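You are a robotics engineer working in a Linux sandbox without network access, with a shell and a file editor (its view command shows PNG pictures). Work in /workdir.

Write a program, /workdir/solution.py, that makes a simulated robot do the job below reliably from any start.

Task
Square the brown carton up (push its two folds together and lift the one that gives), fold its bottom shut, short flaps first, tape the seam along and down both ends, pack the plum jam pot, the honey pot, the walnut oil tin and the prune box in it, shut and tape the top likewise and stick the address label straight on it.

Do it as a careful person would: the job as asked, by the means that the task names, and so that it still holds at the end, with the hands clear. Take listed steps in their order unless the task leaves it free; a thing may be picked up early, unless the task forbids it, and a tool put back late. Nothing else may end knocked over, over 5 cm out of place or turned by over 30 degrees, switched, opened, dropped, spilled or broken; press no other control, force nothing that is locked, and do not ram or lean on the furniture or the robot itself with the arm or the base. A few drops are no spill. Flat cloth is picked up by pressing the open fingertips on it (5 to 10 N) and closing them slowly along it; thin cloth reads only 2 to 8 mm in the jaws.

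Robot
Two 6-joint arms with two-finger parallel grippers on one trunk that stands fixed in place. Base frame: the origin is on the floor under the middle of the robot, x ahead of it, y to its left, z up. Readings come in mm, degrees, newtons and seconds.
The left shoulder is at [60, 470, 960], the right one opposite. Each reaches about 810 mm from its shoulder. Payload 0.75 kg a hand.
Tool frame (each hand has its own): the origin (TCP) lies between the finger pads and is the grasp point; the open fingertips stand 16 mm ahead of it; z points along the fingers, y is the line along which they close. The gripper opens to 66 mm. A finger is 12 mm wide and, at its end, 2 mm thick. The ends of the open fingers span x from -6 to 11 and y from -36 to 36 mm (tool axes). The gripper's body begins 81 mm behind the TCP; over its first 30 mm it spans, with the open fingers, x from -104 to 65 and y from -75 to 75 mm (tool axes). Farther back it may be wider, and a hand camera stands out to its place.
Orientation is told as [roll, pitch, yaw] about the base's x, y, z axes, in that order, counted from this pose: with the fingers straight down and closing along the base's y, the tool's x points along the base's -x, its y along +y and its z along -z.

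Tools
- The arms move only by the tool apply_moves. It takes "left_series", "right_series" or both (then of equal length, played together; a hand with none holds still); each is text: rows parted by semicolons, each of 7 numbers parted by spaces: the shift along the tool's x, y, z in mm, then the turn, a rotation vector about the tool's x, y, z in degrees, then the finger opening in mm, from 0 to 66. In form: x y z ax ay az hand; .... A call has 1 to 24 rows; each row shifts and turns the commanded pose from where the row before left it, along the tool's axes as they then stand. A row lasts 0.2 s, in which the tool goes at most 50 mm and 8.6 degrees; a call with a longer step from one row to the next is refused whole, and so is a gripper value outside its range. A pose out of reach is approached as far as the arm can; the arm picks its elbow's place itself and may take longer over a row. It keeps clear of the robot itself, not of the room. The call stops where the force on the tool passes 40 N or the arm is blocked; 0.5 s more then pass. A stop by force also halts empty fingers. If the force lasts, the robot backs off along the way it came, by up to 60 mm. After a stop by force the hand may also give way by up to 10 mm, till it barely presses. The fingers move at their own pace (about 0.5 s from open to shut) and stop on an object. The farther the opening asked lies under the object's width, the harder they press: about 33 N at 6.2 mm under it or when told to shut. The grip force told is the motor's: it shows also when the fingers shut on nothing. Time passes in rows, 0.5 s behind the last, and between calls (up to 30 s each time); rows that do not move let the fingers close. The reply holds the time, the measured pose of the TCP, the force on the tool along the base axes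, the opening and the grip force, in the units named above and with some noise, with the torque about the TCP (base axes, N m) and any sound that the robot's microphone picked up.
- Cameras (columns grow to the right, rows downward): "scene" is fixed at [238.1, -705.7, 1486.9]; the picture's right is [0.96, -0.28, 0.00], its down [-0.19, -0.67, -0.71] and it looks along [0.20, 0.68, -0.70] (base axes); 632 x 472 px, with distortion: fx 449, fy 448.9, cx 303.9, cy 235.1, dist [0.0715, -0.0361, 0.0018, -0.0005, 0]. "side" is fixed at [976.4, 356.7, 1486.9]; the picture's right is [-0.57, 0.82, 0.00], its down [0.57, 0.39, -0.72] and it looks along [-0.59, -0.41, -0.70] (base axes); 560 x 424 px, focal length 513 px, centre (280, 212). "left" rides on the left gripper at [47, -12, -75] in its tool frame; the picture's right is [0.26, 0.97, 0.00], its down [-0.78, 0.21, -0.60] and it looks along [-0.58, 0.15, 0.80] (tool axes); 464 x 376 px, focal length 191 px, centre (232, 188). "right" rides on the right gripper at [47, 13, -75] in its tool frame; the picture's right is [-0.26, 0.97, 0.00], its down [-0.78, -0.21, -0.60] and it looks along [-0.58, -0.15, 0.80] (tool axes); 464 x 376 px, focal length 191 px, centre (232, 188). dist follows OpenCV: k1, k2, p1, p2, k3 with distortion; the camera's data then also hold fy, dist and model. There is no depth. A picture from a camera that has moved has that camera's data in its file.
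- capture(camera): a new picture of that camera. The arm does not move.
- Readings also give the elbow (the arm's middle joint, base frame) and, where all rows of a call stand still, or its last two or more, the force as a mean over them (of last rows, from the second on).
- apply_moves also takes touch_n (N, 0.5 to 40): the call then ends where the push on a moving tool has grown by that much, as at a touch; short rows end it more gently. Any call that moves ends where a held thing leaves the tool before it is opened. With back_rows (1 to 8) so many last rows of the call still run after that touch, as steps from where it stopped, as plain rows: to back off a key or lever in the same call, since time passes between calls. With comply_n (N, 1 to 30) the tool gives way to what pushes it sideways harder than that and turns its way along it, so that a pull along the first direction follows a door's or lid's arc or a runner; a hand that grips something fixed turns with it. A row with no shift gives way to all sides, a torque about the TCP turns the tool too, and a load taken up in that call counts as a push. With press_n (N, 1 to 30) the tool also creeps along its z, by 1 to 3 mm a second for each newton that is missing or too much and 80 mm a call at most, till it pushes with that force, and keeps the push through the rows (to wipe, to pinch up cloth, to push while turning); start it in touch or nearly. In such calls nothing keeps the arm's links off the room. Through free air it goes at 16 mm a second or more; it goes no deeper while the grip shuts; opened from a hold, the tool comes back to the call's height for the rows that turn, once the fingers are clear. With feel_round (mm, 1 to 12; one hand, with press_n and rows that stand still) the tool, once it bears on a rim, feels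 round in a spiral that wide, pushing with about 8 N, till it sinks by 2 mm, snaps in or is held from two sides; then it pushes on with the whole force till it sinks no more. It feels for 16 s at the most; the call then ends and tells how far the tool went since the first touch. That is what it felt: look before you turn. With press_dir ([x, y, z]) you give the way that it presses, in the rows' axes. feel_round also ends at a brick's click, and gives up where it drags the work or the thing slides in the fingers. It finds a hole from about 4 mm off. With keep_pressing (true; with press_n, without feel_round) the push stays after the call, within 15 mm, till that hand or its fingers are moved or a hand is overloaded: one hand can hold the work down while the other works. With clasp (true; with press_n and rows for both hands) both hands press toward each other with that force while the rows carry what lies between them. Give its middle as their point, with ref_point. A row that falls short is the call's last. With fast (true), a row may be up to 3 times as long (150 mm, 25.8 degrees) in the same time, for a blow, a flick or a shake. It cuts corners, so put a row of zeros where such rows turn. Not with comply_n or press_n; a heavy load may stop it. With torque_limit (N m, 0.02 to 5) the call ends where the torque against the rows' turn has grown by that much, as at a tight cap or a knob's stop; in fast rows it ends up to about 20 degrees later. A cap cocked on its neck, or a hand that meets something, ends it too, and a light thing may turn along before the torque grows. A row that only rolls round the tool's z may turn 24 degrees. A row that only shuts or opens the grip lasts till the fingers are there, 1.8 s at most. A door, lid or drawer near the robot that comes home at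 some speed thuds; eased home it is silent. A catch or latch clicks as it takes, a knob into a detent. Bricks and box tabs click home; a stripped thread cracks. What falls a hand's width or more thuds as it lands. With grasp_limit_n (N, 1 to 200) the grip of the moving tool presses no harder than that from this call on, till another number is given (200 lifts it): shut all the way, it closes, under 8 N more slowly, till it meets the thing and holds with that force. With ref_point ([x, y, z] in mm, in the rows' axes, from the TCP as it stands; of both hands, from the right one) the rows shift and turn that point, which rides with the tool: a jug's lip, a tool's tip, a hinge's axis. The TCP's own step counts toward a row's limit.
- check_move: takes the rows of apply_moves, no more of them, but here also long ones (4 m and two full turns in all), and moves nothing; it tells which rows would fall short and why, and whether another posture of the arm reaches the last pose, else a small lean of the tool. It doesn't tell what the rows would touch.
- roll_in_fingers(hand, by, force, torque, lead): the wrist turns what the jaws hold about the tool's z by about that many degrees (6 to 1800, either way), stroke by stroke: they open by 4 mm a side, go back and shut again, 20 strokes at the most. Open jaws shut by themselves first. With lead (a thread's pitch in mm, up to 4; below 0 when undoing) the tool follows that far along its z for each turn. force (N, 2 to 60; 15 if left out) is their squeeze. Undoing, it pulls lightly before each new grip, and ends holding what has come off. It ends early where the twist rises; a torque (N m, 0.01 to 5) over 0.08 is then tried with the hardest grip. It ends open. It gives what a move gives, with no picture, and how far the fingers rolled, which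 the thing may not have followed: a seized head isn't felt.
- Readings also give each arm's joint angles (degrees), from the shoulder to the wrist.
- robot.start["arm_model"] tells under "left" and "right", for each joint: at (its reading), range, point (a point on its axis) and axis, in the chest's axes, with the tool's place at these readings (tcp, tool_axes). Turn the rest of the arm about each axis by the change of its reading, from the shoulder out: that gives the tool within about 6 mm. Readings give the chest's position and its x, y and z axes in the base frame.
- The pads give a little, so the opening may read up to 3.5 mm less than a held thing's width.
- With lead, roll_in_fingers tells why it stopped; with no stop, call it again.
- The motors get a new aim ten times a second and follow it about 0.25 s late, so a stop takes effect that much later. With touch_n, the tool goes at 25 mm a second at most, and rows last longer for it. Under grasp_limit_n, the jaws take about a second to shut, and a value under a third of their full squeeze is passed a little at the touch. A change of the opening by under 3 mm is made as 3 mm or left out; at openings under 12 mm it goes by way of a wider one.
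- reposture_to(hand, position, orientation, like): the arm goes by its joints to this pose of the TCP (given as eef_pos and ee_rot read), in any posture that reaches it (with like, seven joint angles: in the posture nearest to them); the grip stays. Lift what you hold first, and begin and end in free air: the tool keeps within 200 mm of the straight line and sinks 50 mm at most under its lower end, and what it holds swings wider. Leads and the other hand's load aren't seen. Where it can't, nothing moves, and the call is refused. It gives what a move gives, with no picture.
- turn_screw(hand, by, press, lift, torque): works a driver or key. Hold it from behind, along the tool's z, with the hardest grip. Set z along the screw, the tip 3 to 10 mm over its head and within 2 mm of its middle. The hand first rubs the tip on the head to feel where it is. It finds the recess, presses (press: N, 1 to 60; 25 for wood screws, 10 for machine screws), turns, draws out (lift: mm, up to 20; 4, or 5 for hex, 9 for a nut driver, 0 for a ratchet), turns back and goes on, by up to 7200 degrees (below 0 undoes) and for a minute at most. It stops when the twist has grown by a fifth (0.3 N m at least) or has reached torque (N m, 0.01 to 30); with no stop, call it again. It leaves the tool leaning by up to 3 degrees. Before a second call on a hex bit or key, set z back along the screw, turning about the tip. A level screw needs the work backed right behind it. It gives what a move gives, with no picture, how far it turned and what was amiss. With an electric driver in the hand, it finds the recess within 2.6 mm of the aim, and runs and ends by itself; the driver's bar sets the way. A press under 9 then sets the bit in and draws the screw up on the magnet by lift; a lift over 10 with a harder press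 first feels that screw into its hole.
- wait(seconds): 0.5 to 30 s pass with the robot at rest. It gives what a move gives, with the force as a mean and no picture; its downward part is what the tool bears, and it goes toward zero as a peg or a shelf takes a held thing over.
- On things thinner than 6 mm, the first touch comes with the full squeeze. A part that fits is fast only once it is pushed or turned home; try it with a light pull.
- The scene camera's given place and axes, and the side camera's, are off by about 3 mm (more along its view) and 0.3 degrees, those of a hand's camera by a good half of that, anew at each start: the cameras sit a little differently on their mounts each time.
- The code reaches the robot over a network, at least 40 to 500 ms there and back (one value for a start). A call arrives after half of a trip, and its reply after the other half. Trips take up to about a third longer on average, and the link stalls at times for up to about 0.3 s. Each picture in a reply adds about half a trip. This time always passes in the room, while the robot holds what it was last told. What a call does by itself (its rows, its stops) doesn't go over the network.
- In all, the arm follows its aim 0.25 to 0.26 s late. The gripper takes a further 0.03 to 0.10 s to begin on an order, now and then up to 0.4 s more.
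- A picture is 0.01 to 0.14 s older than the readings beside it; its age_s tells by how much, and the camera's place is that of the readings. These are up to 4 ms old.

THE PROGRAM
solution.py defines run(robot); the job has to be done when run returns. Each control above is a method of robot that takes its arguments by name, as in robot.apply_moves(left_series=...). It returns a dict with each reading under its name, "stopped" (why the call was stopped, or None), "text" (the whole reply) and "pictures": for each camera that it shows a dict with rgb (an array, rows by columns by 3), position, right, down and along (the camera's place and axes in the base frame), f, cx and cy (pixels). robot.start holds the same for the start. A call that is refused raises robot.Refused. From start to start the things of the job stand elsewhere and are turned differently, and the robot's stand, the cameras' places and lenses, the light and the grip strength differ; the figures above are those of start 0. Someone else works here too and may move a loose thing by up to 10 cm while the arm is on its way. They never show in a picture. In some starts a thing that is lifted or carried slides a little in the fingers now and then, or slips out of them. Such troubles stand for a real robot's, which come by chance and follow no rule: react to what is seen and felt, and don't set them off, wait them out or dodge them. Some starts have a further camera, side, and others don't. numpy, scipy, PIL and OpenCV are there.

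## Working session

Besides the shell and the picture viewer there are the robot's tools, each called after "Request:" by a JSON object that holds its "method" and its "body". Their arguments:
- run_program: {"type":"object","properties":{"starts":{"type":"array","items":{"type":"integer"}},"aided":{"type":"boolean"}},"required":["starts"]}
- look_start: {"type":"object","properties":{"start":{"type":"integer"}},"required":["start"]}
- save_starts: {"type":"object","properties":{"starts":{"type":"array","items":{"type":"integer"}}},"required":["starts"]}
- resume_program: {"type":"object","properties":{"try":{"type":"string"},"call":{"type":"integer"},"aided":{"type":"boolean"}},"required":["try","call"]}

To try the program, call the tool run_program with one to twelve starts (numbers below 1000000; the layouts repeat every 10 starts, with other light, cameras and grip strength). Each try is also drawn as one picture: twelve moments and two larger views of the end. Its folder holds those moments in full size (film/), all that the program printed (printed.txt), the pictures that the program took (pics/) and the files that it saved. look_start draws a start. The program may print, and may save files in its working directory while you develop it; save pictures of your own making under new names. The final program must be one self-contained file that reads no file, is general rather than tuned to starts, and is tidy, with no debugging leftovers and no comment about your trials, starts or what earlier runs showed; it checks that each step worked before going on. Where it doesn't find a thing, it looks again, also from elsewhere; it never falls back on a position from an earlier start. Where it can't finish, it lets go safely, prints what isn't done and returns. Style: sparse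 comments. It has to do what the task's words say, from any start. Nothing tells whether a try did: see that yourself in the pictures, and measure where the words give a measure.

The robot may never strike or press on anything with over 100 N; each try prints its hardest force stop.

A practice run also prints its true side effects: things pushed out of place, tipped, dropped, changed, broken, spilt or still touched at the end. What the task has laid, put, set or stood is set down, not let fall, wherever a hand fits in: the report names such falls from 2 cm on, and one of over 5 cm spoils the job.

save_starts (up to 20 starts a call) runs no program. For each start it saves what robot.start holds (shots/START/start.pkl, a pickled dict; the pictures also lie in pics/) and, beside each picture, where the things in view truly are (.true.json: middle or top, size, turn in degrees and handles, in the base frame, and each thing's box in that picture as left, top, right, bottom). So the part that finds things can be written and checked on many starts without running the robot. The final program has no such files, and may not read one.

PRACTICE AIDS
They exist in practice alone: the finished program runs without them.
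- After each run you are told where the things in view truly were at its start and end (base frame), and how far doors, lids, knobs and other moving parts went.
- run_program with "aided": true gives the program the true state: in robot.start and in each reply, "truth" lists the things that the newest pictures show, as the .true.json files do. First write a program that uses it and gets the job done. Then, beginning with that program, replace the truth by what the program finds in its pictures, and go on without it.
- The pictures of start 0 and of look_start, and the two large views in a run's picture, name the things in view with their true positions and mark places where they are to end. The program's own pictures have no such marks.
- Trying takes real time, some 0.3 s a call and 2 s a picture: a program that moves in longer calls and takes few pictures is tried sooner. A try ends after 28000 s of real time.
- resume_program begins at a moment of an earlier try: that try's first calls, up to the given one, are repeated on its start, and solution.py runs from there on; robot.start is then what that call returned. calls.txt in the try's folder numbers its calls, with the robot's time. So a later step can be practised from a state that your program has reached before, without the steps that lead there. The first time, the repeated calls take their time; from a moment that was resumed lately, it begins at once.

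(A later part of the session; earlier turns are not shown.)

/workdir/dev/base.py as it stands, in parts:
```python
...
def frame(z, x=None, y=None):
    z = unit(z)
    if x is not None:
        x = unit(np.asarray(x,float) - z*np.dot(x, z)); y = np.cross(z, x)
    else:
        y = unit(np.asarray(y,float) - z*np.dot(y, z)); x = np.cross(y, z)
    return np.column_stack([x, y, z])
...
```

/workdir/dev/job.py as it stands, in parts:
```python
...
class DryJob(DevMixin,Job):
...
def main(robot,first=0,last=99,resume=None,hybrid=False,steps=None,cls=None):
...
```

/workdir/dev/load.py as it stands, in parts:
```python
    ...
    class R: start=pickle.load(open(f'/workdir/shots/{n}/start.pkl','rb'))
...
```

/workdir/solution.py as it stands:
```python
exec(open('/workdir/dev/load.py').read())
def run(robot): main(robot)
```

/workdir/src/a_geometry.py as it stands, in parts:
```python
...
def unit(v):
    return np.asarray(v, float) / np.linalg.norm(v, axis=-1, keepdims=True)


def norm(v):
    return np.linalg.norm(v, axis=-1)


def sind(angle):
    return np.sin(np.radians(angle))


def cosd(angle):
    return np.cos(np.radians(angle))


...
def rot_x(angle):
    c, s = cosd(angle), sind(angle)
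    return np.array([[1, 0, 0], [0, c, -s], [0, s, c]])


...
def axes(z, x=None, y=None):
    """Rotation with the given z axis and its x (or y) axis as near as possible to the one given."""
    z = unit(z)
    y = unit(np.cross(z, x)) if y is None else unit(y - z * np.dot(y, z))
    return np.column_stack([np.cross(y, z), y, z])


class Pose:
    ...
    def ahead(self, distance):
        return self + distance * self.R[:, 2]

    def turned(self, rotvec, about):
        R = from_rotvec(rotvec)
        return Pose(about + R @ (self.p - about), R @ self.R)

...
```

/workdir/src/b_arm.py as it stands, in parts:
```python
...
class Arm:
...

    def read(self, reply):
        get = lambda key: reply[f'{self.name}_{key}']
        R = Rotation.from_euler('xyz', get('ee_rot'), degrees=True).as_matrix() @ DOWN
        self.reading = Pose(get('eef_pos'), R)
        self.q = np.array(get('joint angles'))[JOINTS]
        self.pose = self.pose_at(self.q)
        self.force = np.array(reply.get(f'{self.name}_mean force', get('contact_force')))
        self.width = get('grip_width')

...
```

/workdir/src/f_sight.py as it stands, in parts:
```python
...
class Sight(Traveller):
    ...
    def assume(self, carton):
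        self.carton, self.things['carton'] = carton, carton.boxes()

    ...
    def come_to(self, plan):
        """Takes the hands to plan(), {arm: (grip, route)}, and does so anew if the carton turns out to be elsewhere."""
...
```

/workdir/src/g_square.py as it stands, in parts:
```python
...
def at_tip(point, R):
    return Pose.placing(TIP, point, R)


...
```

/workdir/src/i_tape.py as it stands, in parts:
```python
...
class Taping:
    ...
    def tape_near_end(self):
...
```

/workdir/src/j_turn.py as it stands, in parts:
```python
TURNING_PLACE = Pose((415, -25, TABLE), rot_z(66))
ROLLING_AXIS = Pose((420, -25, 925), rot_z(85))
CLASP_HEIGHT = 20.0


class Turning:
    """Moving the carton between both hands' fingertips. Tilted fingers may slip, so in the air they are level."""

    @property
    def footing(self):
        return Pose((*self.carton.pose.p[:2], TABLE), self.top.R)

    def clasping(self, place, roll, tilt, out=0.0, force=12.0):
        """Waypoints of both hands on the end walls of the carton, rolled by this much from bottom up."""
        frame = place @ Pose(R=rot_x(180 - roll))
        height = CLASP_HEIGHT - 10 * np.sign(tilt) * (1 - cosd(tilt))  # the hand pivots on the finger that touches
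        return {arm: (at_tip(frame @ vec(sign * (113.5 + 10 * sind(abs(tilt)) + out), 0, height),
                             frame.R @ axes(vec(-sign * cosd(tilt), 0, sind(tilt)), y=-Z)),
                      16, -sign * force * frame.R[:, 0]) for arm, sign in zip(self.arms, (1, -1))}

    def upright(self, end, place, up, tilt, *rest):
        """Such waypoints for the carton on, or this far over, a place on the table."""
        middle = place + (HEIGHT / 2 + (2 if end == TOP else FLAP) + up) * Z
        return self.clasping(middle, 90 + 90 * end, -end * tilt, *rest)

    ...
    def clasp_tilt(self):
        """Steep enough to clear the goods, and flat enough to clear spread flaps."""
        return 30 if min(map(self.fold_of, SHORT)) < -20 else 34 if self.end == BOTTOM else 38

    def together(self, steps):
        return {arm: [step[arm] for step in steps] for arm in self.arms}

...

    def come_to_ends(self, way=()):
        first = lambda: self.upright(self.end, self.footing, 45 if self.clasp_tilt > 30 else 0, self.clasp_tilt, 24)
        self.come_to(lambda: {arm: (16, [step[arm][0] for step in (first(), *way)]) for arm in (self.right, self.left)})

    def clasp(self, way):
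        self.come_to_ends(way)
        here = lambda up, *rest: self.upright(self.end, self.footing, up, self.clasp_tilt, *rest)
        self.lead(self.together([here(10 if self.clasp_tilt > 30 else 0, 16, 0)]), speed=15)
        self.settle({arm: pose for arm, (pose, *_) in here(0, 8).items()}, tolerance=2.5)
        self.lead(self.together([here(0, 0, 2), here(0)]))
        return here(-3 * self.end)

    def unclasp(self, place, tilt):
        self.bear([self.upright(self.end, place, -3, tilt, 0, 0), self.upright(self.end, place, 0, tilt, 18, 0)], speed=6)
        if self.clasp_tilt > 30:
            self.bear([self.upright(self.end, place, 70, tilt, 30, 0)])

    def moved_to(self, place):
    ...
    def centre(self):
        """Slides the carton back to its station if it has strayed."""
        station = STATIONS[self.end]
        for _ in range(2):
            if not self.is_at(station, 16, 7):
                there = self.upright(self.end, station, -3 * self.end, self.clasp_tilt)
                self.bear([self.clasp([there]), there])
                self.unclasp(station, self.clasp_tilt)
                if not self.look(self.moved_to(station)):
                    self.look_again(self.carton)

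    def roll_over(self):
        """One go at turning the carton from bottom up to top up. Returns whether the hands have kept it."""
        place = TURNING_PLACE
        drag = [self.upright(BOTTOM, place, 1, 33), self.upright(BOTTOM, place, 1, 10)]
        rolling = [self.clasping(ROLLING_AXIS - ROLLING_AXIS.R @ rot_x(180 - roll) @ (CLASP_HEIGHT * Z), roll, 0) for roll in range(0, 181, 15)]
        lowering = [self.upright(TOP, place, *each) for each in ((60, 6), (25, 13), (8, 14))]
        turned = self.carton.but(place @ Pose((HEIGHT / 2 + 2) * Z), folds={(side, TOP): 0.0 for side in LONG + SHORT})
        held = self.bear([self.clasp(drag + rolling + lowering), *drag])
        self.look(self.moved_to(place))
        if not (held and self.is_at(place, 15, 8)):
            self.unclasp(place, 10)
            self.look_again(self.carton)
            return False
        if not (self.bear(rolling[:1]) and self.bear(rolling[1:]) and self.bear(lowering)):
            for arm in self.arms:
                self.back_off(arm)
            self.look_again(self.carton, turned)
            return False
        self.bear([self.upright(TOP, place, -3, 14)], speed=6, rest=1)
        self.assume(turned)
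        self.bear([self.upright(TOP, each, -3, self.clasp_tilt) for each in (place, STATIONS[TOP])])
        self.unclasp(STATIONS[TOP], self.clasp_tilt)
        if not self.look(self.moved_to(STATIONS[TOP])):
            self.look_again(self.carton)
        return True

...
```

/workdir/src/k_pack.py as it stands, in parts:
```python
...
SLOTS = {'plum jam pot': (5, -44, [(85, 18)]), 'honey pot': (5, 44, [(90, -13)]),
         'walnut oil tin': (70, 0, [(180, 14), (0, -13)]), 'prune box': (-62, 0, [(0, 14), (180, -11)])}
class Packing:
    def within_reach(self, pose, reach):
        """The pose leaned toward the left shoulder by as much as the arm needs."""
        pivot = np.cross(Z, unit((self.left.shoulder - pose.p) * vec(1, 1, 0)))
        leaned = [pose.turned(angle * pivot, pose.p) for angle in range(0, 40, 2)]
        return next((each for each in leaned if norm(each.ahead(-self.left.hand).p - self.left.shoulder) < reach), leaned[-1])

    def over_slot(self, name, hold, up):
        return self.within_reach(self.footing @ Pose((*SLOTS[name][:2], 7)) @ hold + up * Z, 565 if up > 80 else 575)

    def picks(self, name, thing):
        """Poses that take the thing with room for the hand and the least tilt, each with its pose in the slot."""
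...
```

```bash
cd /workdir; python - <<'EOF'
import sys
sys.path.insert(0,'dev'); from sub import sub
sub('src/j_turn.py',
("""    def come_to_ends(self, way=()):
        first = lambda: self.upright(self.end, self.footing, 45 if self.clasp_tilt > 30 else 0, self.clasp_tilt, 24)
        self.come_to(lambda: {arm: (16, [step[arm][0] for step in (first(), *way)]) for arm in (self.right, self.left)})

    def clasp(self, way):
        self.come_to_ends(way)
""","""    def turning(self):
        \"\"\"Waypoints that drag the carton to where there is room, that roll it over, and that lower it.\"\"\"
        return ([self.upright(BOTTOM, TURNING_PLACE, 1, tilt) for tilt in (33, 10)],
                [self.clasping(ROLLING_AXIS - ROLLING_AXIS.R @ rot_x(180 - roll) @ (CLASP_HEIGHT * Z), roll, 0) for roll in range(0, 181, 15)],
                [self.upright(TOP, TURNING_PLACE, *each) for each in ((60, 6), (25, 13), (8, 14))])

    def come_to_ends(self):
        \"\"\"Brings the hands to both ends of the carton, in postures that suit the way ahead.\"\"\"
        way = sum(self.turning(), []) if self.end == BOTTOM else [self.upright(TOP, STATIONS[TOP], 0, self.clasp_tilt)]
        above = {self.right: 45, self.left: 10 if self.end == BOTTOM else 45}
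        first = lambda arm: self.upright(self.end, self.footing, above[arm] * (self.clasp_tilt > 30), self.clasp_tilt, 24)
        self.come_to(lambda: {arm: (16, [step[arm][0] for step in (first(arm), *way)]) for arm in above})

    def clasp(self):
        self.come_to_ends()
"""),
("""                there = self.upright(self.end, station, -3 * self.end, self.clasp_tilt)
                self.bear([self.clasp([there]), there])
""","""                self.bear([self.clasp(), self.upright(self.end, station, -3 * self.end, self.clasp_tilt)])
"""),
("""        place = TURNING_PLACE
        drag = [self.upright(BOTTOM, place, 1, 33), self.upright(BOTTOM, place, 1, 10)]
        rolling = [self.clasping(ROLLING_AXIS - ROLLING_AXIS.R @ rot_x(180 - roll) @ (CLASP_HEIGHT * Z), roll, 0) for roll in range(0, 181, 15)]
        lowering = [self.upright(TOP, place, *each) for each in ((60, 6), (25, 13), (8, 14))]
""","""        place, (drag, rolling, lowering) = TURNING_PLACE, self.turning()
"""),
("held = self.bear([self.clasp(drag + rolling + lowering), *drag])","held = self.bear([self.clasp(), *drag])"))
EOF
cat > tmp/pert.py <<'EOF'
exec(open('/workdir/dev/load.py').read())
rng=np.random.default_rng(int(os.environ.get('SEED',0))); FORCE=os.environ.get('FORCE','').split(','); AMP=float(os.environ.get('AMP',0)); done={}
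def once(name,n=1):
    done[name]=done.get(name,0)+1
    return any(f==name and done[name]==1 or f==f'{name}{done[name]}' for f in FORCE)
class P(DryJob):
    def jolt(s,a):
        c=s.carton; d=rng.uniform(-1,1,3)*a; s.assume(c.but(c.pose.turned(d[2]*0.3*Z,c.pose.p)+vec(*d[:2],0))); print('jolt',d.round(),file=sys.stderr) if os.environ.get('V') else 0
    def centre(s): s.jolt(AMP); super().centre()
    def fold_long_flaps(s): s.jolt(min(AMP,8)); return super().fold_long_flaps()
    def tape(s): s.jolt(min(AMP,15)); return super().tape()
    def label(s): s.jolt(min(AMP,20)); return super().label()
    def turn_over(s): s.jolt(min(AMP,20)); return super().turn_over()
    def bear(s,*a,**k): return super().bear(*a,**k) and not once('bear')
for nm in 'catch_flap raise_flap make_square spread fold_short_flaps fold_first_flap hold_seam is_taped'.split():
    def f(s,*a,nm=nm,**k): return getattr(DryJob,nm)(s,*a,**k) and not once(nm)
    setattr(P,nm,f)
def expect(s,fold,*sides,**o):
    r=DryJob.expect(s,fold,*sides,**o)
    if once('expect'):
        print('forced expect',sys._getframe(1).f_code.co_name,sides,file=sys.stderr); s.assume(s.carton.but(folds={(x,s.end):0.0 if fold<70 else 45.0 for x in sides})); return False
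    return r
P.expect=expect
def run(robot): main(robot,cls=P)
EOF
d(){ echo "== $*"; env SOL=/workdir/tmp/pert.py "${@:2}" python dev/dry.py $1 2>&1 | grep -v "^step\|^return_gun\|^drop_grip\|^open_sleeve" | tail -${T:-12} | cut -c1-170; }
( d 3 AMP=0; d 0 AMP=30 SEED=1; d 5 AMP=30 SEED=2; d 7 AMP=30 SEED=3 ) > tmp/o1.txt &
( d 2 AMP=45 SEED=4; d 6 AMP=45 SEED=5; d 8 AMP=20 SEED=6; d 9 AMP=20 SEED=7 ) > tmp/o2.txt; wait; cat tmp/o1.txt tmp/o2.txt
```

```text
== 3 AMP=0
tape_near_end       19    59   70   44   30   44   36   16   55   77 <<
come_to_ends         6    45  110   10   40   72   12  277   77   42 <<
clasp                4    47  128   11   47   99   30  227   77    6 <<
close_in             3    59   88    6   52   76   74  333   77   77 <<
tape_near_end       20    56   66   33   20   44   41   16   47   77 <<
back_off             1    56  138   40   40   86    8  177   77   77 <<
dry ok 560 calls
== 0 AMP=30 SEED=1
  File "/workdir/src/j_turn.py", line 54, in come_to_ends
    self.come_to(lambda: {arm: (16, [step[arm][0] for step in (first(arm), *way)]) for arm in above})
    ~~~~~~~~~~~~^^^^^^^^^^^^^^^^^^^^^^^^^^^^^^^^^^^^^^^^^^^^^^^^^^^^^^^^^^^^^^^^^^^^^^^^^^^^^^^^^^^^^
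  File "/workdir/src/f_sight.py", line 187, in come_to
    self.approach(arm, grip, route)
    ~~~~~~~~~~~~~^^^^^^^^^^^^^^^^^^
  File "/workdir/src/e_travel.py", line 101, in approach
    return self.travel(arm, *routes)
           ~~~~~~~~~~~^^^^^^^^^^^^^^
  File "/workdir/src/e_travel.py", line 94, in travel
    raise Failure(f'the {arm.name} arm finds no way to {np.round(poses[0].p)}')
<run_path>.Failure: the left arm finds no way to [499. 167. 867.]
== 5 AMP=30 SEED=2
  File "/workdir/src/j_turn.py", line 54, in come_to_ends
    self.come_to(lambda: {arm: (16, [step[arm][0] for step in (first(arm), *way)]) for arm in above})
    ~~~~~~~~~~~~^^^^^^^^^^^^^^^^^^^^^^^^^^^^^^^^^^^^^^^^^^^^^^^^^^^^^^^^^^^^^^^^^^^^^^^^^^^^^^^^^^^^^
  File "/workdir/src/f_sight.py", line 187, in come_to
    self.approach(arm, grip, route)
    ~~~~~~~~~~~~~^^^^^^^^^^^^^^^^^^
  File "/workdir/src/e_travel.py", line 101, in approach
    return self.travel(arm, *routes)
           ~~~~~~~~~~~^^^^^^^^^^^^^^
  File "/workdir/src/e_travel.py", line 94, in travel
    raise Failure(f'the {arm.name} arm finds no way to {np.round(poses[0].p)}')
<run_path>.Failure: the left arm finds no way to [487. 133. 867.]
== 7 AMP=30 SEED=3
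  File "/workdir/src/j_turn.py", line 54, in come_to_ends
    self.come_to(lambda: {arm: (16, [step[arm][0] for step in (first(arm), *way)]) for arm in above})
    ~~~~~~~~~~~~^^^^^^^^^^^^^^^^^^^^^^^^^^^^^^^^^^^^^^^^^^^^^^^^^^^^^^^^^^^^^^^^^^^^^^^^^^^^^^^^^^^^^
  File "/workdir/src/f_sight.py", line 187, in come_to
    self.approach(arm, grip, route)
    ~~~~~~~~~~~~~^^^^^^^^^^^^^^^^^^
  File "/workdir/src/e_travel.py", line 101, in approach
    return self.travel(arm, *routes)
           ~~~~~~~~~~~^^^^^^^^^^^^^^
  File "/workdir/src/e_travel.py", line 94, in travel
    raise Failure(f'the {arm.name} arm finds no way to {np.round(poses[0].p)}')
<run_path>.Failure: the left arm finds no way to [525. 120. 822.]
== 2 AMP=45 SEED=4
  File "/workdir/src/j_turn.py", line 54, in come_to_ends
    self.come_to(lambda: {arm: (16, [step[arm][0] for step in (first(arm), *way)]) for arm in above})
    ~~~~~~~~~~~~^^^^^^^^^^^^^^^^^^^^^^^^^^^^^^^^^^^^^^^^^^^^^^^^^^^^^^^^^^^^^^^^^^^^^^^^^^^^^^^^^^^^^
  File "/workdir/src/f_sight.py", line 187, in come_to
    self.approach(arm, grip, route)
    ~~~~~~~~~~~~~^^^^^^^^^^^^^^^^^^
  File "/workdir/src/e_travel.py", line 101, in approach
    return self.travel(arm, *routes)
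           ~~~~~~~~~~~^^^^^^^^^^^^^^
  File "/workdir/src/e_travel.py", line 94, in travel
    raise Failure(f'the {arm.name} arm finds no way to {np.round(poses[0].p)}')
<run_path>.Failure: the left arm finds no way to [555. 146. 822.]
== 6 AMP=45 SEED=5
  File "/workdir/src/j_turn.py", line 54, in come_to_ends
    self.come_to(lambda: {arm: (16, [step[arm][0] for step in (first(arm), *way)]) for arm in above})
    ~~~~~~~~~~~~^^^^^^^^^^^^^^^^^^^^^^^^^^^^^^^^^^^^^^^^^^^^^^^^^^^^^^^^^^^^^^^^^^^^^^^^^^^^^^^^^^^^^
  File "/workdir/src/f_sight.py", line 187, in come_to
    self.approach(arm, grip, route)
    ~~~~~~~~~~~~~^^^^^^^^^^^^^^^^^^
  File "/workdir/src/e_travel.py", line 101, in approach
    return self.travel(arm, *routes)
           ~~~~~~~~~~~^^^^^^^^^^^^^^
  File "/workdir/src/e_travel.py", line 94, in travel
    raise Failure(f'the {arm.name} arm finds no way to {np.round(poses[0].p)}')
<run_path>.Failure: the left arm finds no way to [489. 122. 867.]
== 8 AMP=20 SEED=6
  File "/workdir/src/j_turn.py", line 54, in come_to_ends
    self.come_to(lambda: {arm: (16, [step[arm][0] for step in (first(arm), *way)]) for arm in above})
    ~~~~~~~~~~~~^^^^^^^^^^^^^^^^^^^^^^^^^^^^^^^^^^^^^^^^^^^^^^^^^^^^^^^^^^^^^^^^^^^^^^^^^^^^^^^^^^^^^
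  File "/workdir/src/f_sight.py", line 187, in come_to
    self.approach(arm, grip, route)
    ~~~~~~~~~~~~~^^^^^^^^^^^^^^^^^^
  File "/workdir/src/e_travel.py", line 101, in approach
    return self.travel(arm, *routes)
           ~~~~~~~~~~~^^^^^^^^^^^^^^
  File "/workdir/src/e_travel.py", line 94, in travel
    raise Failure(f'the {arm.name} arm finds no way to {np.round(poses[0].p)}')
<run_path>.Failure: the left arm finds no way to [514. 125. 822.]
== 9 AMP=20 SEED=7
  File "/workdir/src/j_turn.py", line 54, in come_to_ends
    self.come_to(lambda: {arm: (16, [step[arm][0] for step in (first(arm), *way)]) for arm in above})
    ~~~~~~~~~~~~^^^^^^^^^^^^^^^^^^^^^^^^^^^^^^^^^^^^^^^^^^^^^^^^^^^^^^^^^^^^^^^^^^^^^^^^^^^^^^^^^^^^^
  File "/workdir/src/f_sight.py", line 187, in come_to
    self.approach(arm, grip, route)
    ~~~~~~~~~~~~~^^^^^^^^^^^^^^^^^^
  File "/workdir/src/e_travel.py", line 101, in approach
    return self.travel(arm, *routes)
           ~~~~~~~~~~~^^^^^^^^^^^^^^
  File "/workdir/src/e_travel.py", line 94, in travel
    raise Failure(f'the {arm.name} arm finds no way to {np.round(poses[0].p)}')
<run_path>.Failure: the left arm finds no way to [507. 163. 822.]
```

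```bash
cd /workdir; python - <<'EOF'
import sys
sys.path.insert(0,'dev'); from sub import sub
sub('src/j_turn.py',
("""        return {arm: (at_tip(frame @ vec(sign * (113.5 + 10 * sind(abs(tilt)) + out), 0, height),
                             frame.R @ axes(vec(-sign * cosd(tilt), 0, sind(tilt)), y=-Z)),
                      16, -sign * force * frame.R[:, 0]) for arm, sign in zip(self.arms, (1, -1))}
""","""        waypoints = {}
        for arm, sign in zip(self.arms, (1, -1)):
            tip = frame @ vec(sign * (113.5 + 10 * sind(abs(tilt)) + out), 0, height)
            pose = at_tip(tip, frame.R @ axes(vec(-sign * cosd(tilt), 0, sind(tilt)), y=-Z))
            waypoints[arm] = arm.within_reach(pose, 572, Z, tip), 16, -sign * force * frame.R[:, 0]
        return waypoints
"""),
("""        above = {self.right: 45, self.left: 10 if self.end == BOTTOM else 45}
        first = lambda arm: self.upright(self.end, self.footing, above[arm] * (self.clasp_tilt > 30), self.clasp_tilt, 24)
        self.come_to(lambda: {arm: (16, [step[arm][0] for step in (first(arm), *way)]) for arm in above})
""","""        first = lambda: self.upright(self.end, self.footing, 45 if self.clasp_tilt > 30 else 0, self.clasp_tilt, 24)
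        self.come_to(lambda: {arm: (16, [step[arm][0] for step in (first(), *way)]) for arm in (self.right, self.left)})
"""))
sub('src/b_arm.py',
("""    def read(self, reply):""","""    def within_reach(self, pose, reach, axis, about):
        \"\"\"The pose turned about an axis by as much as it takes to bring the wrist this near the shoulder.\"\"\"
        turned = [pose.turned(angle * axis, about) for angle in range(0, 45, 2)]
        return next((each for each in turned if norm(each.ahead(-self.hand).p - self.shoulder) < reach), turned[-1])

    def read(self, reply):"""))
sub('src/k_pack.py',
("""    def within_reach(self, pose, reach):
        \"\"\"The pose leaned toward the left shoulder by as much as the arm needs.\"\"\"
        pivot = np.cross(Z, unit((self.left.shoulder - pose.p) * vec(1, 1, 0)))
        leaned = [pose.turned(angle * pivot, pose.p) for angle in range(0, 40, 2)]
        return next((each for each in leaned if norm(each.ahead(-self.left.hand).p - self.left.shoulder) < reach), leaned[-1])

    def over_slot(self, name, hold, up):
        return self.within_reach(self.footing @ Pose((*SLOTS[name][:2], 7)) @ hold + up * Z, 565 if up > 80 else 575)
""","""    def over_slot(self, name, hold, up):
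        pose = self.footing @ Pose((*SLOTS[name][:2], 7)) @ hold + up * Z
        return self.left.within_reach(pose, 565 if up > 80 else 575, unit(np.cross(Z, self.left.shoulder - pose.p)), pose.p)
"""))
EOF
cat > tmp/dd.sh <<'EOF'
d(){ echo "== $*"; env SOL=/workdir/tmp/pert.py "${@:2}" python dev/dry.py $1 2>&1 | grep -v "^step\|^return_gun\|^drop_grip\|^open_sleeve\|^    \|^Traceback\|dev/\|runpy\|^tape_near_end.* 1[4-9]  *[0-9]*  *[0-9]* <<" | sed 's/  File "\/workdir\/src\/\(.*\)", line /\1:/' | tail -${T:-14} | cut -c1-170; }
EOF
. tmp/dd.sh
( d 3 AMP=0; d 0 AMP=30 SEED=1; d 5 AMP=30 SEED=2; d 7 AMP=30 SEED=3 ) > tmp/o1.txt &
( d 2 AMP=45 SEED=4; d 6 AMP=45 SEED=5; d 8 AMP=20 SEED=6; d 9 AMP=20 SEED=7 ) > tmp/o2.txt; wait; cat tmp/o1.txt tmp/o2.txt
```

```text
== 3 AMP=0
close_in             3    59   88    6   52   76   74  333   77   77 <<
back_off             1    56  138   40   40   86    8  177   77   77 <<
dry ok 560 calls
== 0 AMP=30 SEED=1
clasp                4    50  136    7   39   90   42  227   75    0 <<
centre               1    53  132    8   42   94   40  227   77    0 <<
unclasp              1    50  135    7   43   96   42  263   77    0 <<
pack_all             2    50   89    7   25   96   22  359   77   63 <<
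  File "/workdir/tmp/pert.py", line 24, in run
k_pack.py:76, in pack_all
  File "/workdir/tmp/pert.py", line 9, in centre
j_turn.py:82, in centre
j_turn.py:59, in clasp
j_turn.py:56, in come_to_ends
f_sight.py:187, in come_to
e_travel.py:101, in approach
e_travel.py:94, in travel
<run_path>.Failure: the right arm finds no way to [ 291. -115.  822.]
== 5 AMP=30 SEED=2
clasp                4    50  133    7   20   85   40  225   70    0 <<
centre               1    53  132    8    7   94   39  227   77    0 <<
unclasp              1    50  135    7    7   96   41  263   77    0 <<
fold_short_flaps     2    55  135    7    7   69   41  332   77    0 <<
  File "/workdir/tmp/pert.py", line 24, in run
h_shut.py:158, in shut
a_geometry.py:26, in persist
a_geometry.py:26, in <genexpr>
  File "/workdir/tmp/pert.py", line 16, in f
h_shut.py:74, in fold_short_flaps
f_sight.py:187, in come_to
e_travel.py:101, in approach
e_travel.py:94, in travel
<run_path>.Failure: the right arm finds no way to [ 263. -146.  942.]
== 7 AMP=30 SEED=3
pack_all             2    50   88    7   25   96   22  359   77   63 <<
come_to_ends         7    53   99    8   44   64   21  162   77    0 <<
clasp                4    51  128    7   42   90   37  226   77    3 <<
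centre               1    53  132    8   42   94   40  227   77    0 <<
unclasp              1    50  135    7   43   96   42  263   77    0 <<
pack_all             2    50   88    7   25   96   22  359   77   63 <<
come_to_ends         6    50  140    7   29   48   12   92   77    1 <<
centre               1    53  132    8   42   94   40  227   77    0 <<
unclasp              1    50  135    7   43   96   42  263   77    0 <<
fold_short_flaps    19    55   87    7   39   48   12   83   77    0 <<
take_gun             5    48   67    6   21   55   42   89   77   77 <<
tape_near_end       20    50   67   26   21   48   42   10   56   77 <<
come_to_ends         5    52  120   15   43   70    6  275   77   50 <<
dry ok 653 calls
== 2 AMP=45 SEED=4
unclasp              1    50  136    7   43   96   42  263   77    0 <<
pack_all             4    50   88    7   47   96   12  277   77   29 <<
come_to_ends         7    50  124    6   28   46   12  113   77    0 <<
clasp                4    51  121    7   39   83   36  225   77    2 <<
centre               1    53  132    8   42   94   40  227   77    0 <<
unclasp              1    50  136    7   43   96   42  263   77    0 <<
pack_all             4    50   88    7   47   96   12  277   77   29 <<
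come_to_ends         7    52  128    7   23   58   12   92   77    1 <<
clasp                4    50  128    7   42   80   38  225   75    7 <<
centre               1    53  132    8   42   94   40  227   77    0 <<
unclasp              1    50  136    7   43   96   42  263   77    0 <<
fold_short_flaps    19    55   87    7   39   48   12   83   77    0 <<
tape_near_end       19    46   63   24   19   38   43    6   67   77 <<
dry ok 659 calls
== 6 AMP=45 SEED=5
clasp                4    50  137    7   38   86   43  226   69    0 <<
centre               1    53  132    8   42   94   40  227   77    0 <<
unclasp              1    50  135    7   43   96   42  263   77    0 <<
pack_all             2    50   88    7   25   96   22  359   77   63 <<
  File "/workdir/tmp/pert.py", line 24, in run
k_pack.py:76, in pack_all
  File "/workdir/tmp/pert.py", line 9, in centre
j_turn.py:82, in centre
j_turn.py:59, in clasp
j_turn.py:56, in come_to_ends
f_sight.py:187, in come_to
e_travel.py:101, in approach
e_travel.py:94, in travel
<run_path>.Failure: the right arm finds no way to [255. -37. 822.]
== 8 AMP=20 SEED=6
come_to_ends         7    53  134    8   10   66   12  186   77    0 <<
clasp                4    50  133    7   12   89   39  226   77    0 <<
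centre               1    53  132    8    7   94   39  227   77    0 <<
unclasp              1    50  135    7    7   96   41  263   77    0 <<
pack_all             3    50   88    7   46   96   61  359   77   35 <<
come_to_ends         7    50   97    7   41   48   12  103   77    0 <<
clasp                4    51  133    7   42   88   40  226   77    0 <<
centre               1    53  132    8   42   94   40  227   77    0 <<
unclasp              1    50  135    7   43   96   42  263   77    0 <<
fold_short_flaps    19    55   87    7   39   48   12   83   77    0 <<
take_gun             5    49   66    6   20   51   41   71   77   77 <<
tape_near_end       20    58   66   31   20   41   41   13   54   77 <<
come_to_ends         5    50  117   14   45   68    8  275   77   46 <<
dry ok 627 calls
== 9 AMP=20 SEED=7
clasp                4    50  127    6   41   95   37  227   77    0 <<
centre               1    53  132    8   42   94   40  227   77    0 <<
unclasp              1    50  135    7   43   96   42  263   77    0 <<
pack_all             2    50   89    7   25   96   22  359   77   63 <<
  File "/workdir/tmp/pert.py", line 24, in run
k_pack.py:76, in pack_all
  File "/workdir/tmp/pert.py", line 9, in centre
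j_turn.py:82, in centre
j_turn.py:59, in clasp
j_turn.py:56, in come_to_ends
f_sight.py:187, in come_to
e_travel.py:101, in approach
e_travel.py:94, in travel
<run_path>.Failure: the right arm finds no way to [255. -78. 822.]
```

```bash
cd /workdir; python - <<'EOF'
import sys
sys.path.insert(0,'dev'); from sub import sub
sub('src/j_turn.py',
("""        \"\"\"Steep enough to clear the goods, and flat enough to clear spread flaps.\"\"\"
        return 30 if min(map(self.fold_of, SHORT)) < -20 else 34 if self.end == BOTTOM else 38
""","""        \"\"\"Steep enough for the hands to clear the goods and the robot's platform.\"\"\"
        return 34 if self.end == BOTTOM else 38
"""),
("45 if self.clasp_tilt > 30 else 0, self.clasp_tilt, 24)","38, self.clasp_tilt, 40)"),
("here(10 if self.clasp_tilt > 30 else 0, 16, 0)","here(10, 16, 0)"),
("""        if self.clasp_tilt > 30:
            self.bear([self.upright(self.end, place, 70, tilt, 30, 0)])
""","""        self.bear([self.upright(self.end, place, 55, max(tilt, 30), 55, 0)])
"""))
EOF
. tmp/dd.sh
( d 3 AMP=0; d 0 AMP=30 SEED=1; d 5 AMP=30 SEED=2; d 7 AMP=30 SEED=3 ) > tmp/o1.txt &
( d 2 AMP=45 SEED=4; d 6 AMP=45 SEED=5; d 8 AMP=20 SEED=6; d 9 AMP=20 SEED=7 ) > tmp/o2.txt; wait; cat tmp/o1.txt tmp/o2.txt
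```

```text
== 3 AMP=0
close_in             3    59   88    6   52   76   74  333   77   77 <<
back_off             1    56  138   40   40   86    8  177   77   77 <<
dry ok 560 calls
== 0 AMP=30 SEED=1
clasp                4    50  118   12   45   98   33  226   77    0 <<
unclasp              2    50  132   11   41  100   28  263   77    0 <<
take_gun             5    48   69    6   30   52   36   95   77   77 <<
tape_near_end       19    59   69   44   30   42   36   13   71   77 <<
clasp                4    52  125   11   45   92   26  227   77    2 <<
take_gun             5    48   67    6   21   52   42  102   77   77 <<
tape_near_end       20    51   67   27   21   44   42   12   59   77 <<
close_in             3    57  174   17    4   92   42  563   77   28 <<
take_label           7    57  166   17    4   92   19  541   77    4 <<
dry ok 671 calls
== 5 AMP=30 SEED=2
unclasp              2    50  132   11   41  100   28  263   77    0 <<
take_gun             5    46   70    5   31   57   36  100   77   77 <<
clasp                4    51  128   12   48   96   34  226   77    0 <<
tape_near_end       21    52   65   35   20   32   41   11   52   77 <<
dry ok 666 calls
== 7 AMP=30 SEED=3
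hold_flat           10    50  132    6   46   21   45  174   77   77 <<
clasp                4    68  135   21   40   88   30  227   77    0 <<
unclasp              2    50  132   11   41  100   28  263   77    0 <<
clasp                4    56  134   15   41   94   31  227   77    0 <<
come_to_ends         7    52  127    3   37   87   12  166   77   40 <<
take_gun             5    48   67    6   21   55   42   89   77   77 <<
tape_near_end       20    50   67   26   21   48   42   10   56   77 <<
dry ok 666 calls
== 2 AMP=45 SEED=4
unclasp              2    50  132   11   41  100   28  263   77    0 <<
take_gun             4    47   72    6   31   60   34   83   77   77 <<
tape_near_end       19    46   63   24   19   38   43    6   67   77 <<
dry ok 660 calls
== 6 AMP=45 SEED=5
unclasp              2    50  132   11   41  100   28  263   77    0 <<
take_gun             5    50   73    7   32   54   35   83   77   77 <<
tape_far_end        16    47   80   32   42   52   43   64   77   77 <<
back_off             1    47   96   32   61   81   56  222   77   77 <<
clasp                4    50  126   12   49   89   34  225   77    0 <<
clasp                4    50  118    9   42   95   30  226   77    0 <<
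come_to_ends         8    52  125    3   40   87   24  120   77   17 <<
take_gun             5    50   67    7   21   54   41   78   77   77 <<
dry ok 679 calls
== 8 AMP=20 SEED=6
take_gun             5    46   70    6   30   52   35   79   77   77 <<
take_gun             5    49   66    6   20   51   41   71   77   77 <<
tape_near_end       20    58   66   31   20   41   41   13   54   77 <<
dry ok 628 calls
== 9 AMP=20 SEED=7
unclasp              2    50  132   11   41  100   28  263   77    0 <<
clasp                4    61  131   18   45   94   31  227   77    0 <<
clasp                4    55  129   12   46   92   29  227   77    0 <<
dry ok 651 calls
```

```bash
cd /workdir; python - <<'EOF'
import re
p='src/j_turn.py'; s=open(p).read()
a=s.index("    @property\n    def clasp_tilt"); b=s.index("    def together")
s=s[:a]+s[b:]
s=s.replace('self.clasp_tilt','CLASP_TILT').replace("CLASP_HEIGHT = 20.0\n","CLASP_HEIGHT = 20.0\nCLASP_TILT = 36.0  # steep enough for the hands to clear the goods and the robot's platform\n").replace("for tilt in (33, 10)","for tilt in (CLASP_TILT, 10)")
open(p,'w').write(s)
EOF
cat src/j_turn.py | sed -n 25,110p; STEP=tape_near_end SOL=/workdir/tmp/pert.py AMP=45 SEED=4 python dev/dry.py 2 2>&1 | grep line | tail -20
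```

```text
    def upright(self, end, place, up, tilt, *rest):
        """Such waypoints for the carton on, or this far over, a place on the table."""
        middle = place + (HEIGHT / 2 + (2 if end == TOP else FLAP) + up) * Z
        return self.clasping(middle, 90 + 90 * end, -end * tilt, *rest)

    def together(self, steps):
        return {arm: [step[arm] for step in steps] for arm in self.arms}

    def bear(self, steps, speed=14.0, **options):
        """Moves the clasping hands in one go, aimed ahead by their present lag."""
        lags = {arm: arm.lag for arm in self.arms}
        self.follow({arm: [(pose + lags[arm], *rest) for pose, *rest in route] for arm, route in self.together(steps).items()},
                    speed=speed, **options)
        for arm in self.arms:
            arm.lag = lags[arm]
        return norm(self.left.pose @ TIP - self.right.pose @ TIP) > 210

    def turning(self):
        """Waypoints that drag the carton to where there is room, that roll it over, and that lower it."""
        return ([self.upright(BOTTOM, TURNING_PLACE, 1, tilt) for tilt in (CLASP_TILT, 10)],
                [self.clasping(ROLLING_AXIS - ROLLING_AXIS.R @ rot_x(180 - roll) @ (CLASP_HEIGHT * Z), roll, 0) for roll in range(0, 181, 15)],
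                [self.upright(TOP, TURNING_PLACE, *each) for each in ((60, 6), (25, 13), (8, 14))])

    def come_to_ends(self):
        """Brings the hands to both ends of the carton, in postures that suit the way ahead."""
        way = sum(self.turning(), []) if self.end == BOTTOM else [self.upright(TOP, STATIONS[TOP], 0, CLASP_TILT)]
        first = lambda: self.upright(self.end, self.footing, 38, CLASP_TILT, 40)
        self.come_to(lambda: {arm: (16, [step[arm][0] for step in (first(), *way)]) for arm in (self.right, self.left)})

    def clasp(self):
        self.come_to_ends()
        here = lambda up, *rest: self.upright(self.end, self.footing, up, CLASP_TILT, *rest)
        self.lead(self.together([here(10, 16, 0)]), speed=15)
        self.settle({arm: pose for arm, (pose, *_) in here(0, 8).items()}, tolerance=2.5)
        self.lead(self.together([here(0, 0, 2), here(0)]))
        return here(-3 * self.end)

    def unclasp(self, place, tilt):
        self.bear([self.upright(self.end, place, -3, tilt, 0, 0), self.upright(self.end, place, 0, tilt, 18, 0)], speed=6)
        self.bear([self.upright(self.end, place, 55, max(tilt, 30), 55, 0)])

    def moved_to(self, place):
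        return self.carton.but(place @ self.footing.inv @ self.carton.pose)

    def is_at(self, place, distance, angle):
        return (np.array(place.gap(self.footing)) < (distance, angle)).all()

    def centre(self):
        """Slides the carton back to its station if it has strayed."""
        station = STATIONS[self.end]
        for _ in range(2):
            if not self.is_at(station, 16, 7):
                self.bear([self.clasp(), self.upright(self.end, station, -3 * self.end, CLASP_TILT)])
                self.unclasp(station, CLASP_TILT)
                if not self.look(self.moved_to(station)):
                    self.look_again(self.carton)

    def roll_over(self):
        """One go at turning the carton from bottom up to top up. Returns whether the hands have kept it."""
        place, (drag, rolling, lowering) = TURNING_PLACE, self.turning()
        turned = self.carton.but(place @ Pose((HEIGHT / 2 + 2) * Z), folds={(side, TOP): 0.0 for side in LONG + SHORT})
        held = self.bear([self.clasp(), *drag])
        self.look(self.moved_to(place))
        if not (held and self.is_at(place, 15, 8)):
            self.unclasp(place, 10)
            self.look_again(self.carton)
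            return False
        if not (self.bear(rolling[:1]) and self.bear(rolling[1:]) and self.bear(lowering)):
            for arm in self.arms:
                self.back_off(arm)
            self.look_again(self.carton, turned)
            return False
        self.bear([self.upright(TOP, place, -3, 14)], speed=6, rest=1)
        self.assume(turned)
        self.bear([self.upright(TOP, each, -3, CLASP_TILT) for each in (place, STATIONS[TOP])])
        self.unclasp(STATIONS[TOP], CLASP_TILT)
        if not self.look(self.moved_to(STATIONS[TOP])):
            self.look_again(self.carton)
        return True

    def turn_over(self):
        persist(lambda: self.roll_over() or self.end == TOP, 'the carton slips out of the hands')
   line 92   71   79   54   41   53   45   40   77   77 [ 317.3  -56.  1104.7] [464.5 -12.4 973.4]
   line 81   57   63   42   19   38   43  165   77   77 [ 606.1  100.3 1176. ] [436.   83.7 850. ]
   line 81   54   63   39   19   73   43  167   77   77 [ 211.5    8.  1315.6] [436.   83.7 850. ]
   line 81   46   63   24   19   63   43    6   67   77 [ 305.2 -151.4  970. ] [436.   83.7 850. ]
   line 84   51   63   26   19   60   43    8   70   77 [ 310.5 -142.9  965. ] [436.   83.7 850. ]
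   line 85   56   63   29   19   58   43   13   77   77 [ 317.4 -131.9  965. ] [436.   83.7 850. ]
   line 85   57   63   30   19   58   43   13   77   77 [ 319.6 -128.5  965. ] [436.   83.7 850. ]
   line 86   57   63   30   19   58   43   13   77   77 [ 319.6 -128.5  965. ] [436.   83.7 850. ]
   line 86   57   63   30   19   58   43   13   77   77 [ 319.6 -128.5  967. ] [436.   83.7 850. ]
   line 86   56   63   30   19   59   43   13   77   77 [ 319.6 -128.5  979. ] [436.   83.7 850. ]
   line 86   54   63   30   19   61   43   13   77   77 [ 319.6 -128.5  992. ] [436.   83.7 850. ]
   line 86   51   63   31   19   63   43   13   77   77 [ 319.6 -128.5 1004. ] [436.   83.7 850. ]
   line 86   50   63   31   19   64   43   11   77   77 [ 319.6 -128.5 1013. ] [436.   83.7 850. ]
   line 87   51   63   32   19   63   43   11   77   77 [ 321.6 -125.2 1020.9] [436.   83.7 850. ]
   line 89   54   63   35   19   61   43   12   77   77 [ 326.9 -116.8 1031.3] [436.   83.7 850. ]
   line 89   59   63   39   19   58   43   13   77   77 [ 335.3 -103.3 1035.6] [436.   83.7 850. ]
   line 89   66   63   42   19   53   43   15   77   77 [ 343.8  -89.7 1030.7] [436.   83.7 850. ]
   line 90   67   63   42   19   53   43   16   77   77 [ 345.9  -86.3 1030.7] [436.   83.7 850. ]
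   line 90   70   63   44   19   51   43   16   77   77 [ 353.3  -74.5 1030.7] [436.   83.7 850. ]
   line 92   70   70   44   28   51   54   44   77   77 [ 353.3  -74.5 1030.7] [488.9 -16.6 899.4]
```

```bash
cd /workdir; . tmp/dd.sh
( d 3 FORCE=catch_flap,raise_flap,make_square; d 0 FORCE=is_taped,is_taped3,hold_seam; d 5 FORCE=fold_first_flap,fold_first_flap3,spread,fold_short_flaps; d 7 FORCE=bear ; d 7 FORCE=bear3) > tmp/o1.txt &
( d 2 FORCE=expect2; d 6 FORCE=expect3; d 8 FORCE=expect4; d 9 FORCE=expect5; d 1 FORCE=is_taped,expect6; d 4 FORCE=expect ) > tmp/o2.txt; wait; cat tmp/o1.txt tmp/o2.txt
```

```text
== 3 FORCE=catch_flap,raise_flap,make_square
close_in             3    59   88    6   52   76   74  333   77   77 <<
back_off             1    56  138   40   40   86    8  177   77   77 <<
dry ok 642 calls
== 0 FORCE=is_taped,is_taped3,hold_seam
take_gun             5    48   70    6   30   52   36  100   77   77 <<
take_gun             5    48   70    6   30   52   37  100   77   77 <<
take_gun             5    48   66    6   20   52   41   99   77   77 <<
take_gun             5    48   66    6   20   52   42   99   77   77 <<
close_in             3    52  174   13    4   95   42  559   77   28 <<
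take_label           7    52  166   13    4   95   19  538   77    4 <<
back_off             1    56  138   40   40   86    8  177   77   77 <<
dry ok 752 calls
== 5 FORCE=fold_first_flap,fold_first_flap3,spread,fold_short_flaps
back_off             2    54   89    4   40  101   50  117   77   77 <<
take_gun             5    46   70    5   30   57   36   95   77   77 <<
back_off             1    56  138   40   40   86    8  177   77   77 <<
dry ok 638 calls
== 7 FORCE=bear
hold_flat           10    50  132    6   46   21   45  174   77   77 <<
take_gun             5    48   66    6   20   55   41   84   77   77 <<
back_off             1    56  138   40   40   86    8  177   77   77 <<
dry ok 575 calls
== 7 FORCE=bear3
hold_flat           10    50  132    6   46   21   45  174   77   77 <<
take_gun             5    48   66    6   20   55   41   84   77   77 <<
back_off             1    56  138   40   40   86    8  177   77   77 <<
dry ok 579 calls
== 2 FORCE=expect2
forced expect fold_first_flap ('back',)
back_off             2    53   84    4   43  101   53  118   77   77 <<
take_gun             4    47   70    6   30   60   36   77   77   77 <<
back_off             1    56  138   40   40   86    8  177   77   77 <<
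dry ok 580 calls
== 6 FORCE=expect3
forced expect fold_first_flap ('back',)
back_off             2    53   89    4   40  101   50  117   77   77 <<
take_gun             5    50   70    7   30   54   36   77   77   77 <<
take_gun             5    50   66    7   20   54   41   77   77   77 <<
back_off             1    56  138   40   40   86    8  177   77   77 <<
dry ok 588 calls
== 8 FORCE=expect4
forced expect fold_second_flap ('front',)
take_gun             5    46   70    6   30   52   36   79   77   77 <<
take_gun             5    49   66    6   20   51   41   70   77   77 <<
back_off             1    56  138   40   40   86    8  177   77   77 <<
dry ok 580 calls
== 9 FORCE=expect5
forced expect hold_seam ('front', 'back')
back_off             1    56  138   40   40   86    8  177   77   77 <<
dry ok 611 calls
== 1 FORCE=is_taped,expect6
forced expect press_seam ('front', 'back')
  File "/workdir/tmp/pert.py", line 24, in run
  File "/workdir/tmp/pert.py", line 11, in tape
i_tape.py:147, in tape
i_tape.py:142, in press_seam
a_geometry.py:26, in persist
a_geometry.py:26, in <genexpr>
  File "/workdir/tmp/pert.py", line 10, in fold_long_flaps
h_shut.py:146, in fold_long_flaps
h_shut.py:126, in fold_second_flap
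b_arm.py:275, in move
b_arm.py:270, in follow
<run_path>.Failure: the right hand cannot reach [390.  -7. 932.]
== 4 FORCE=expect
forced expect fold_short_flaps ('left', 'right')
back_off             1    56  138   40   40   86    8  177   77   77 <<
dry ok 573 calls
```

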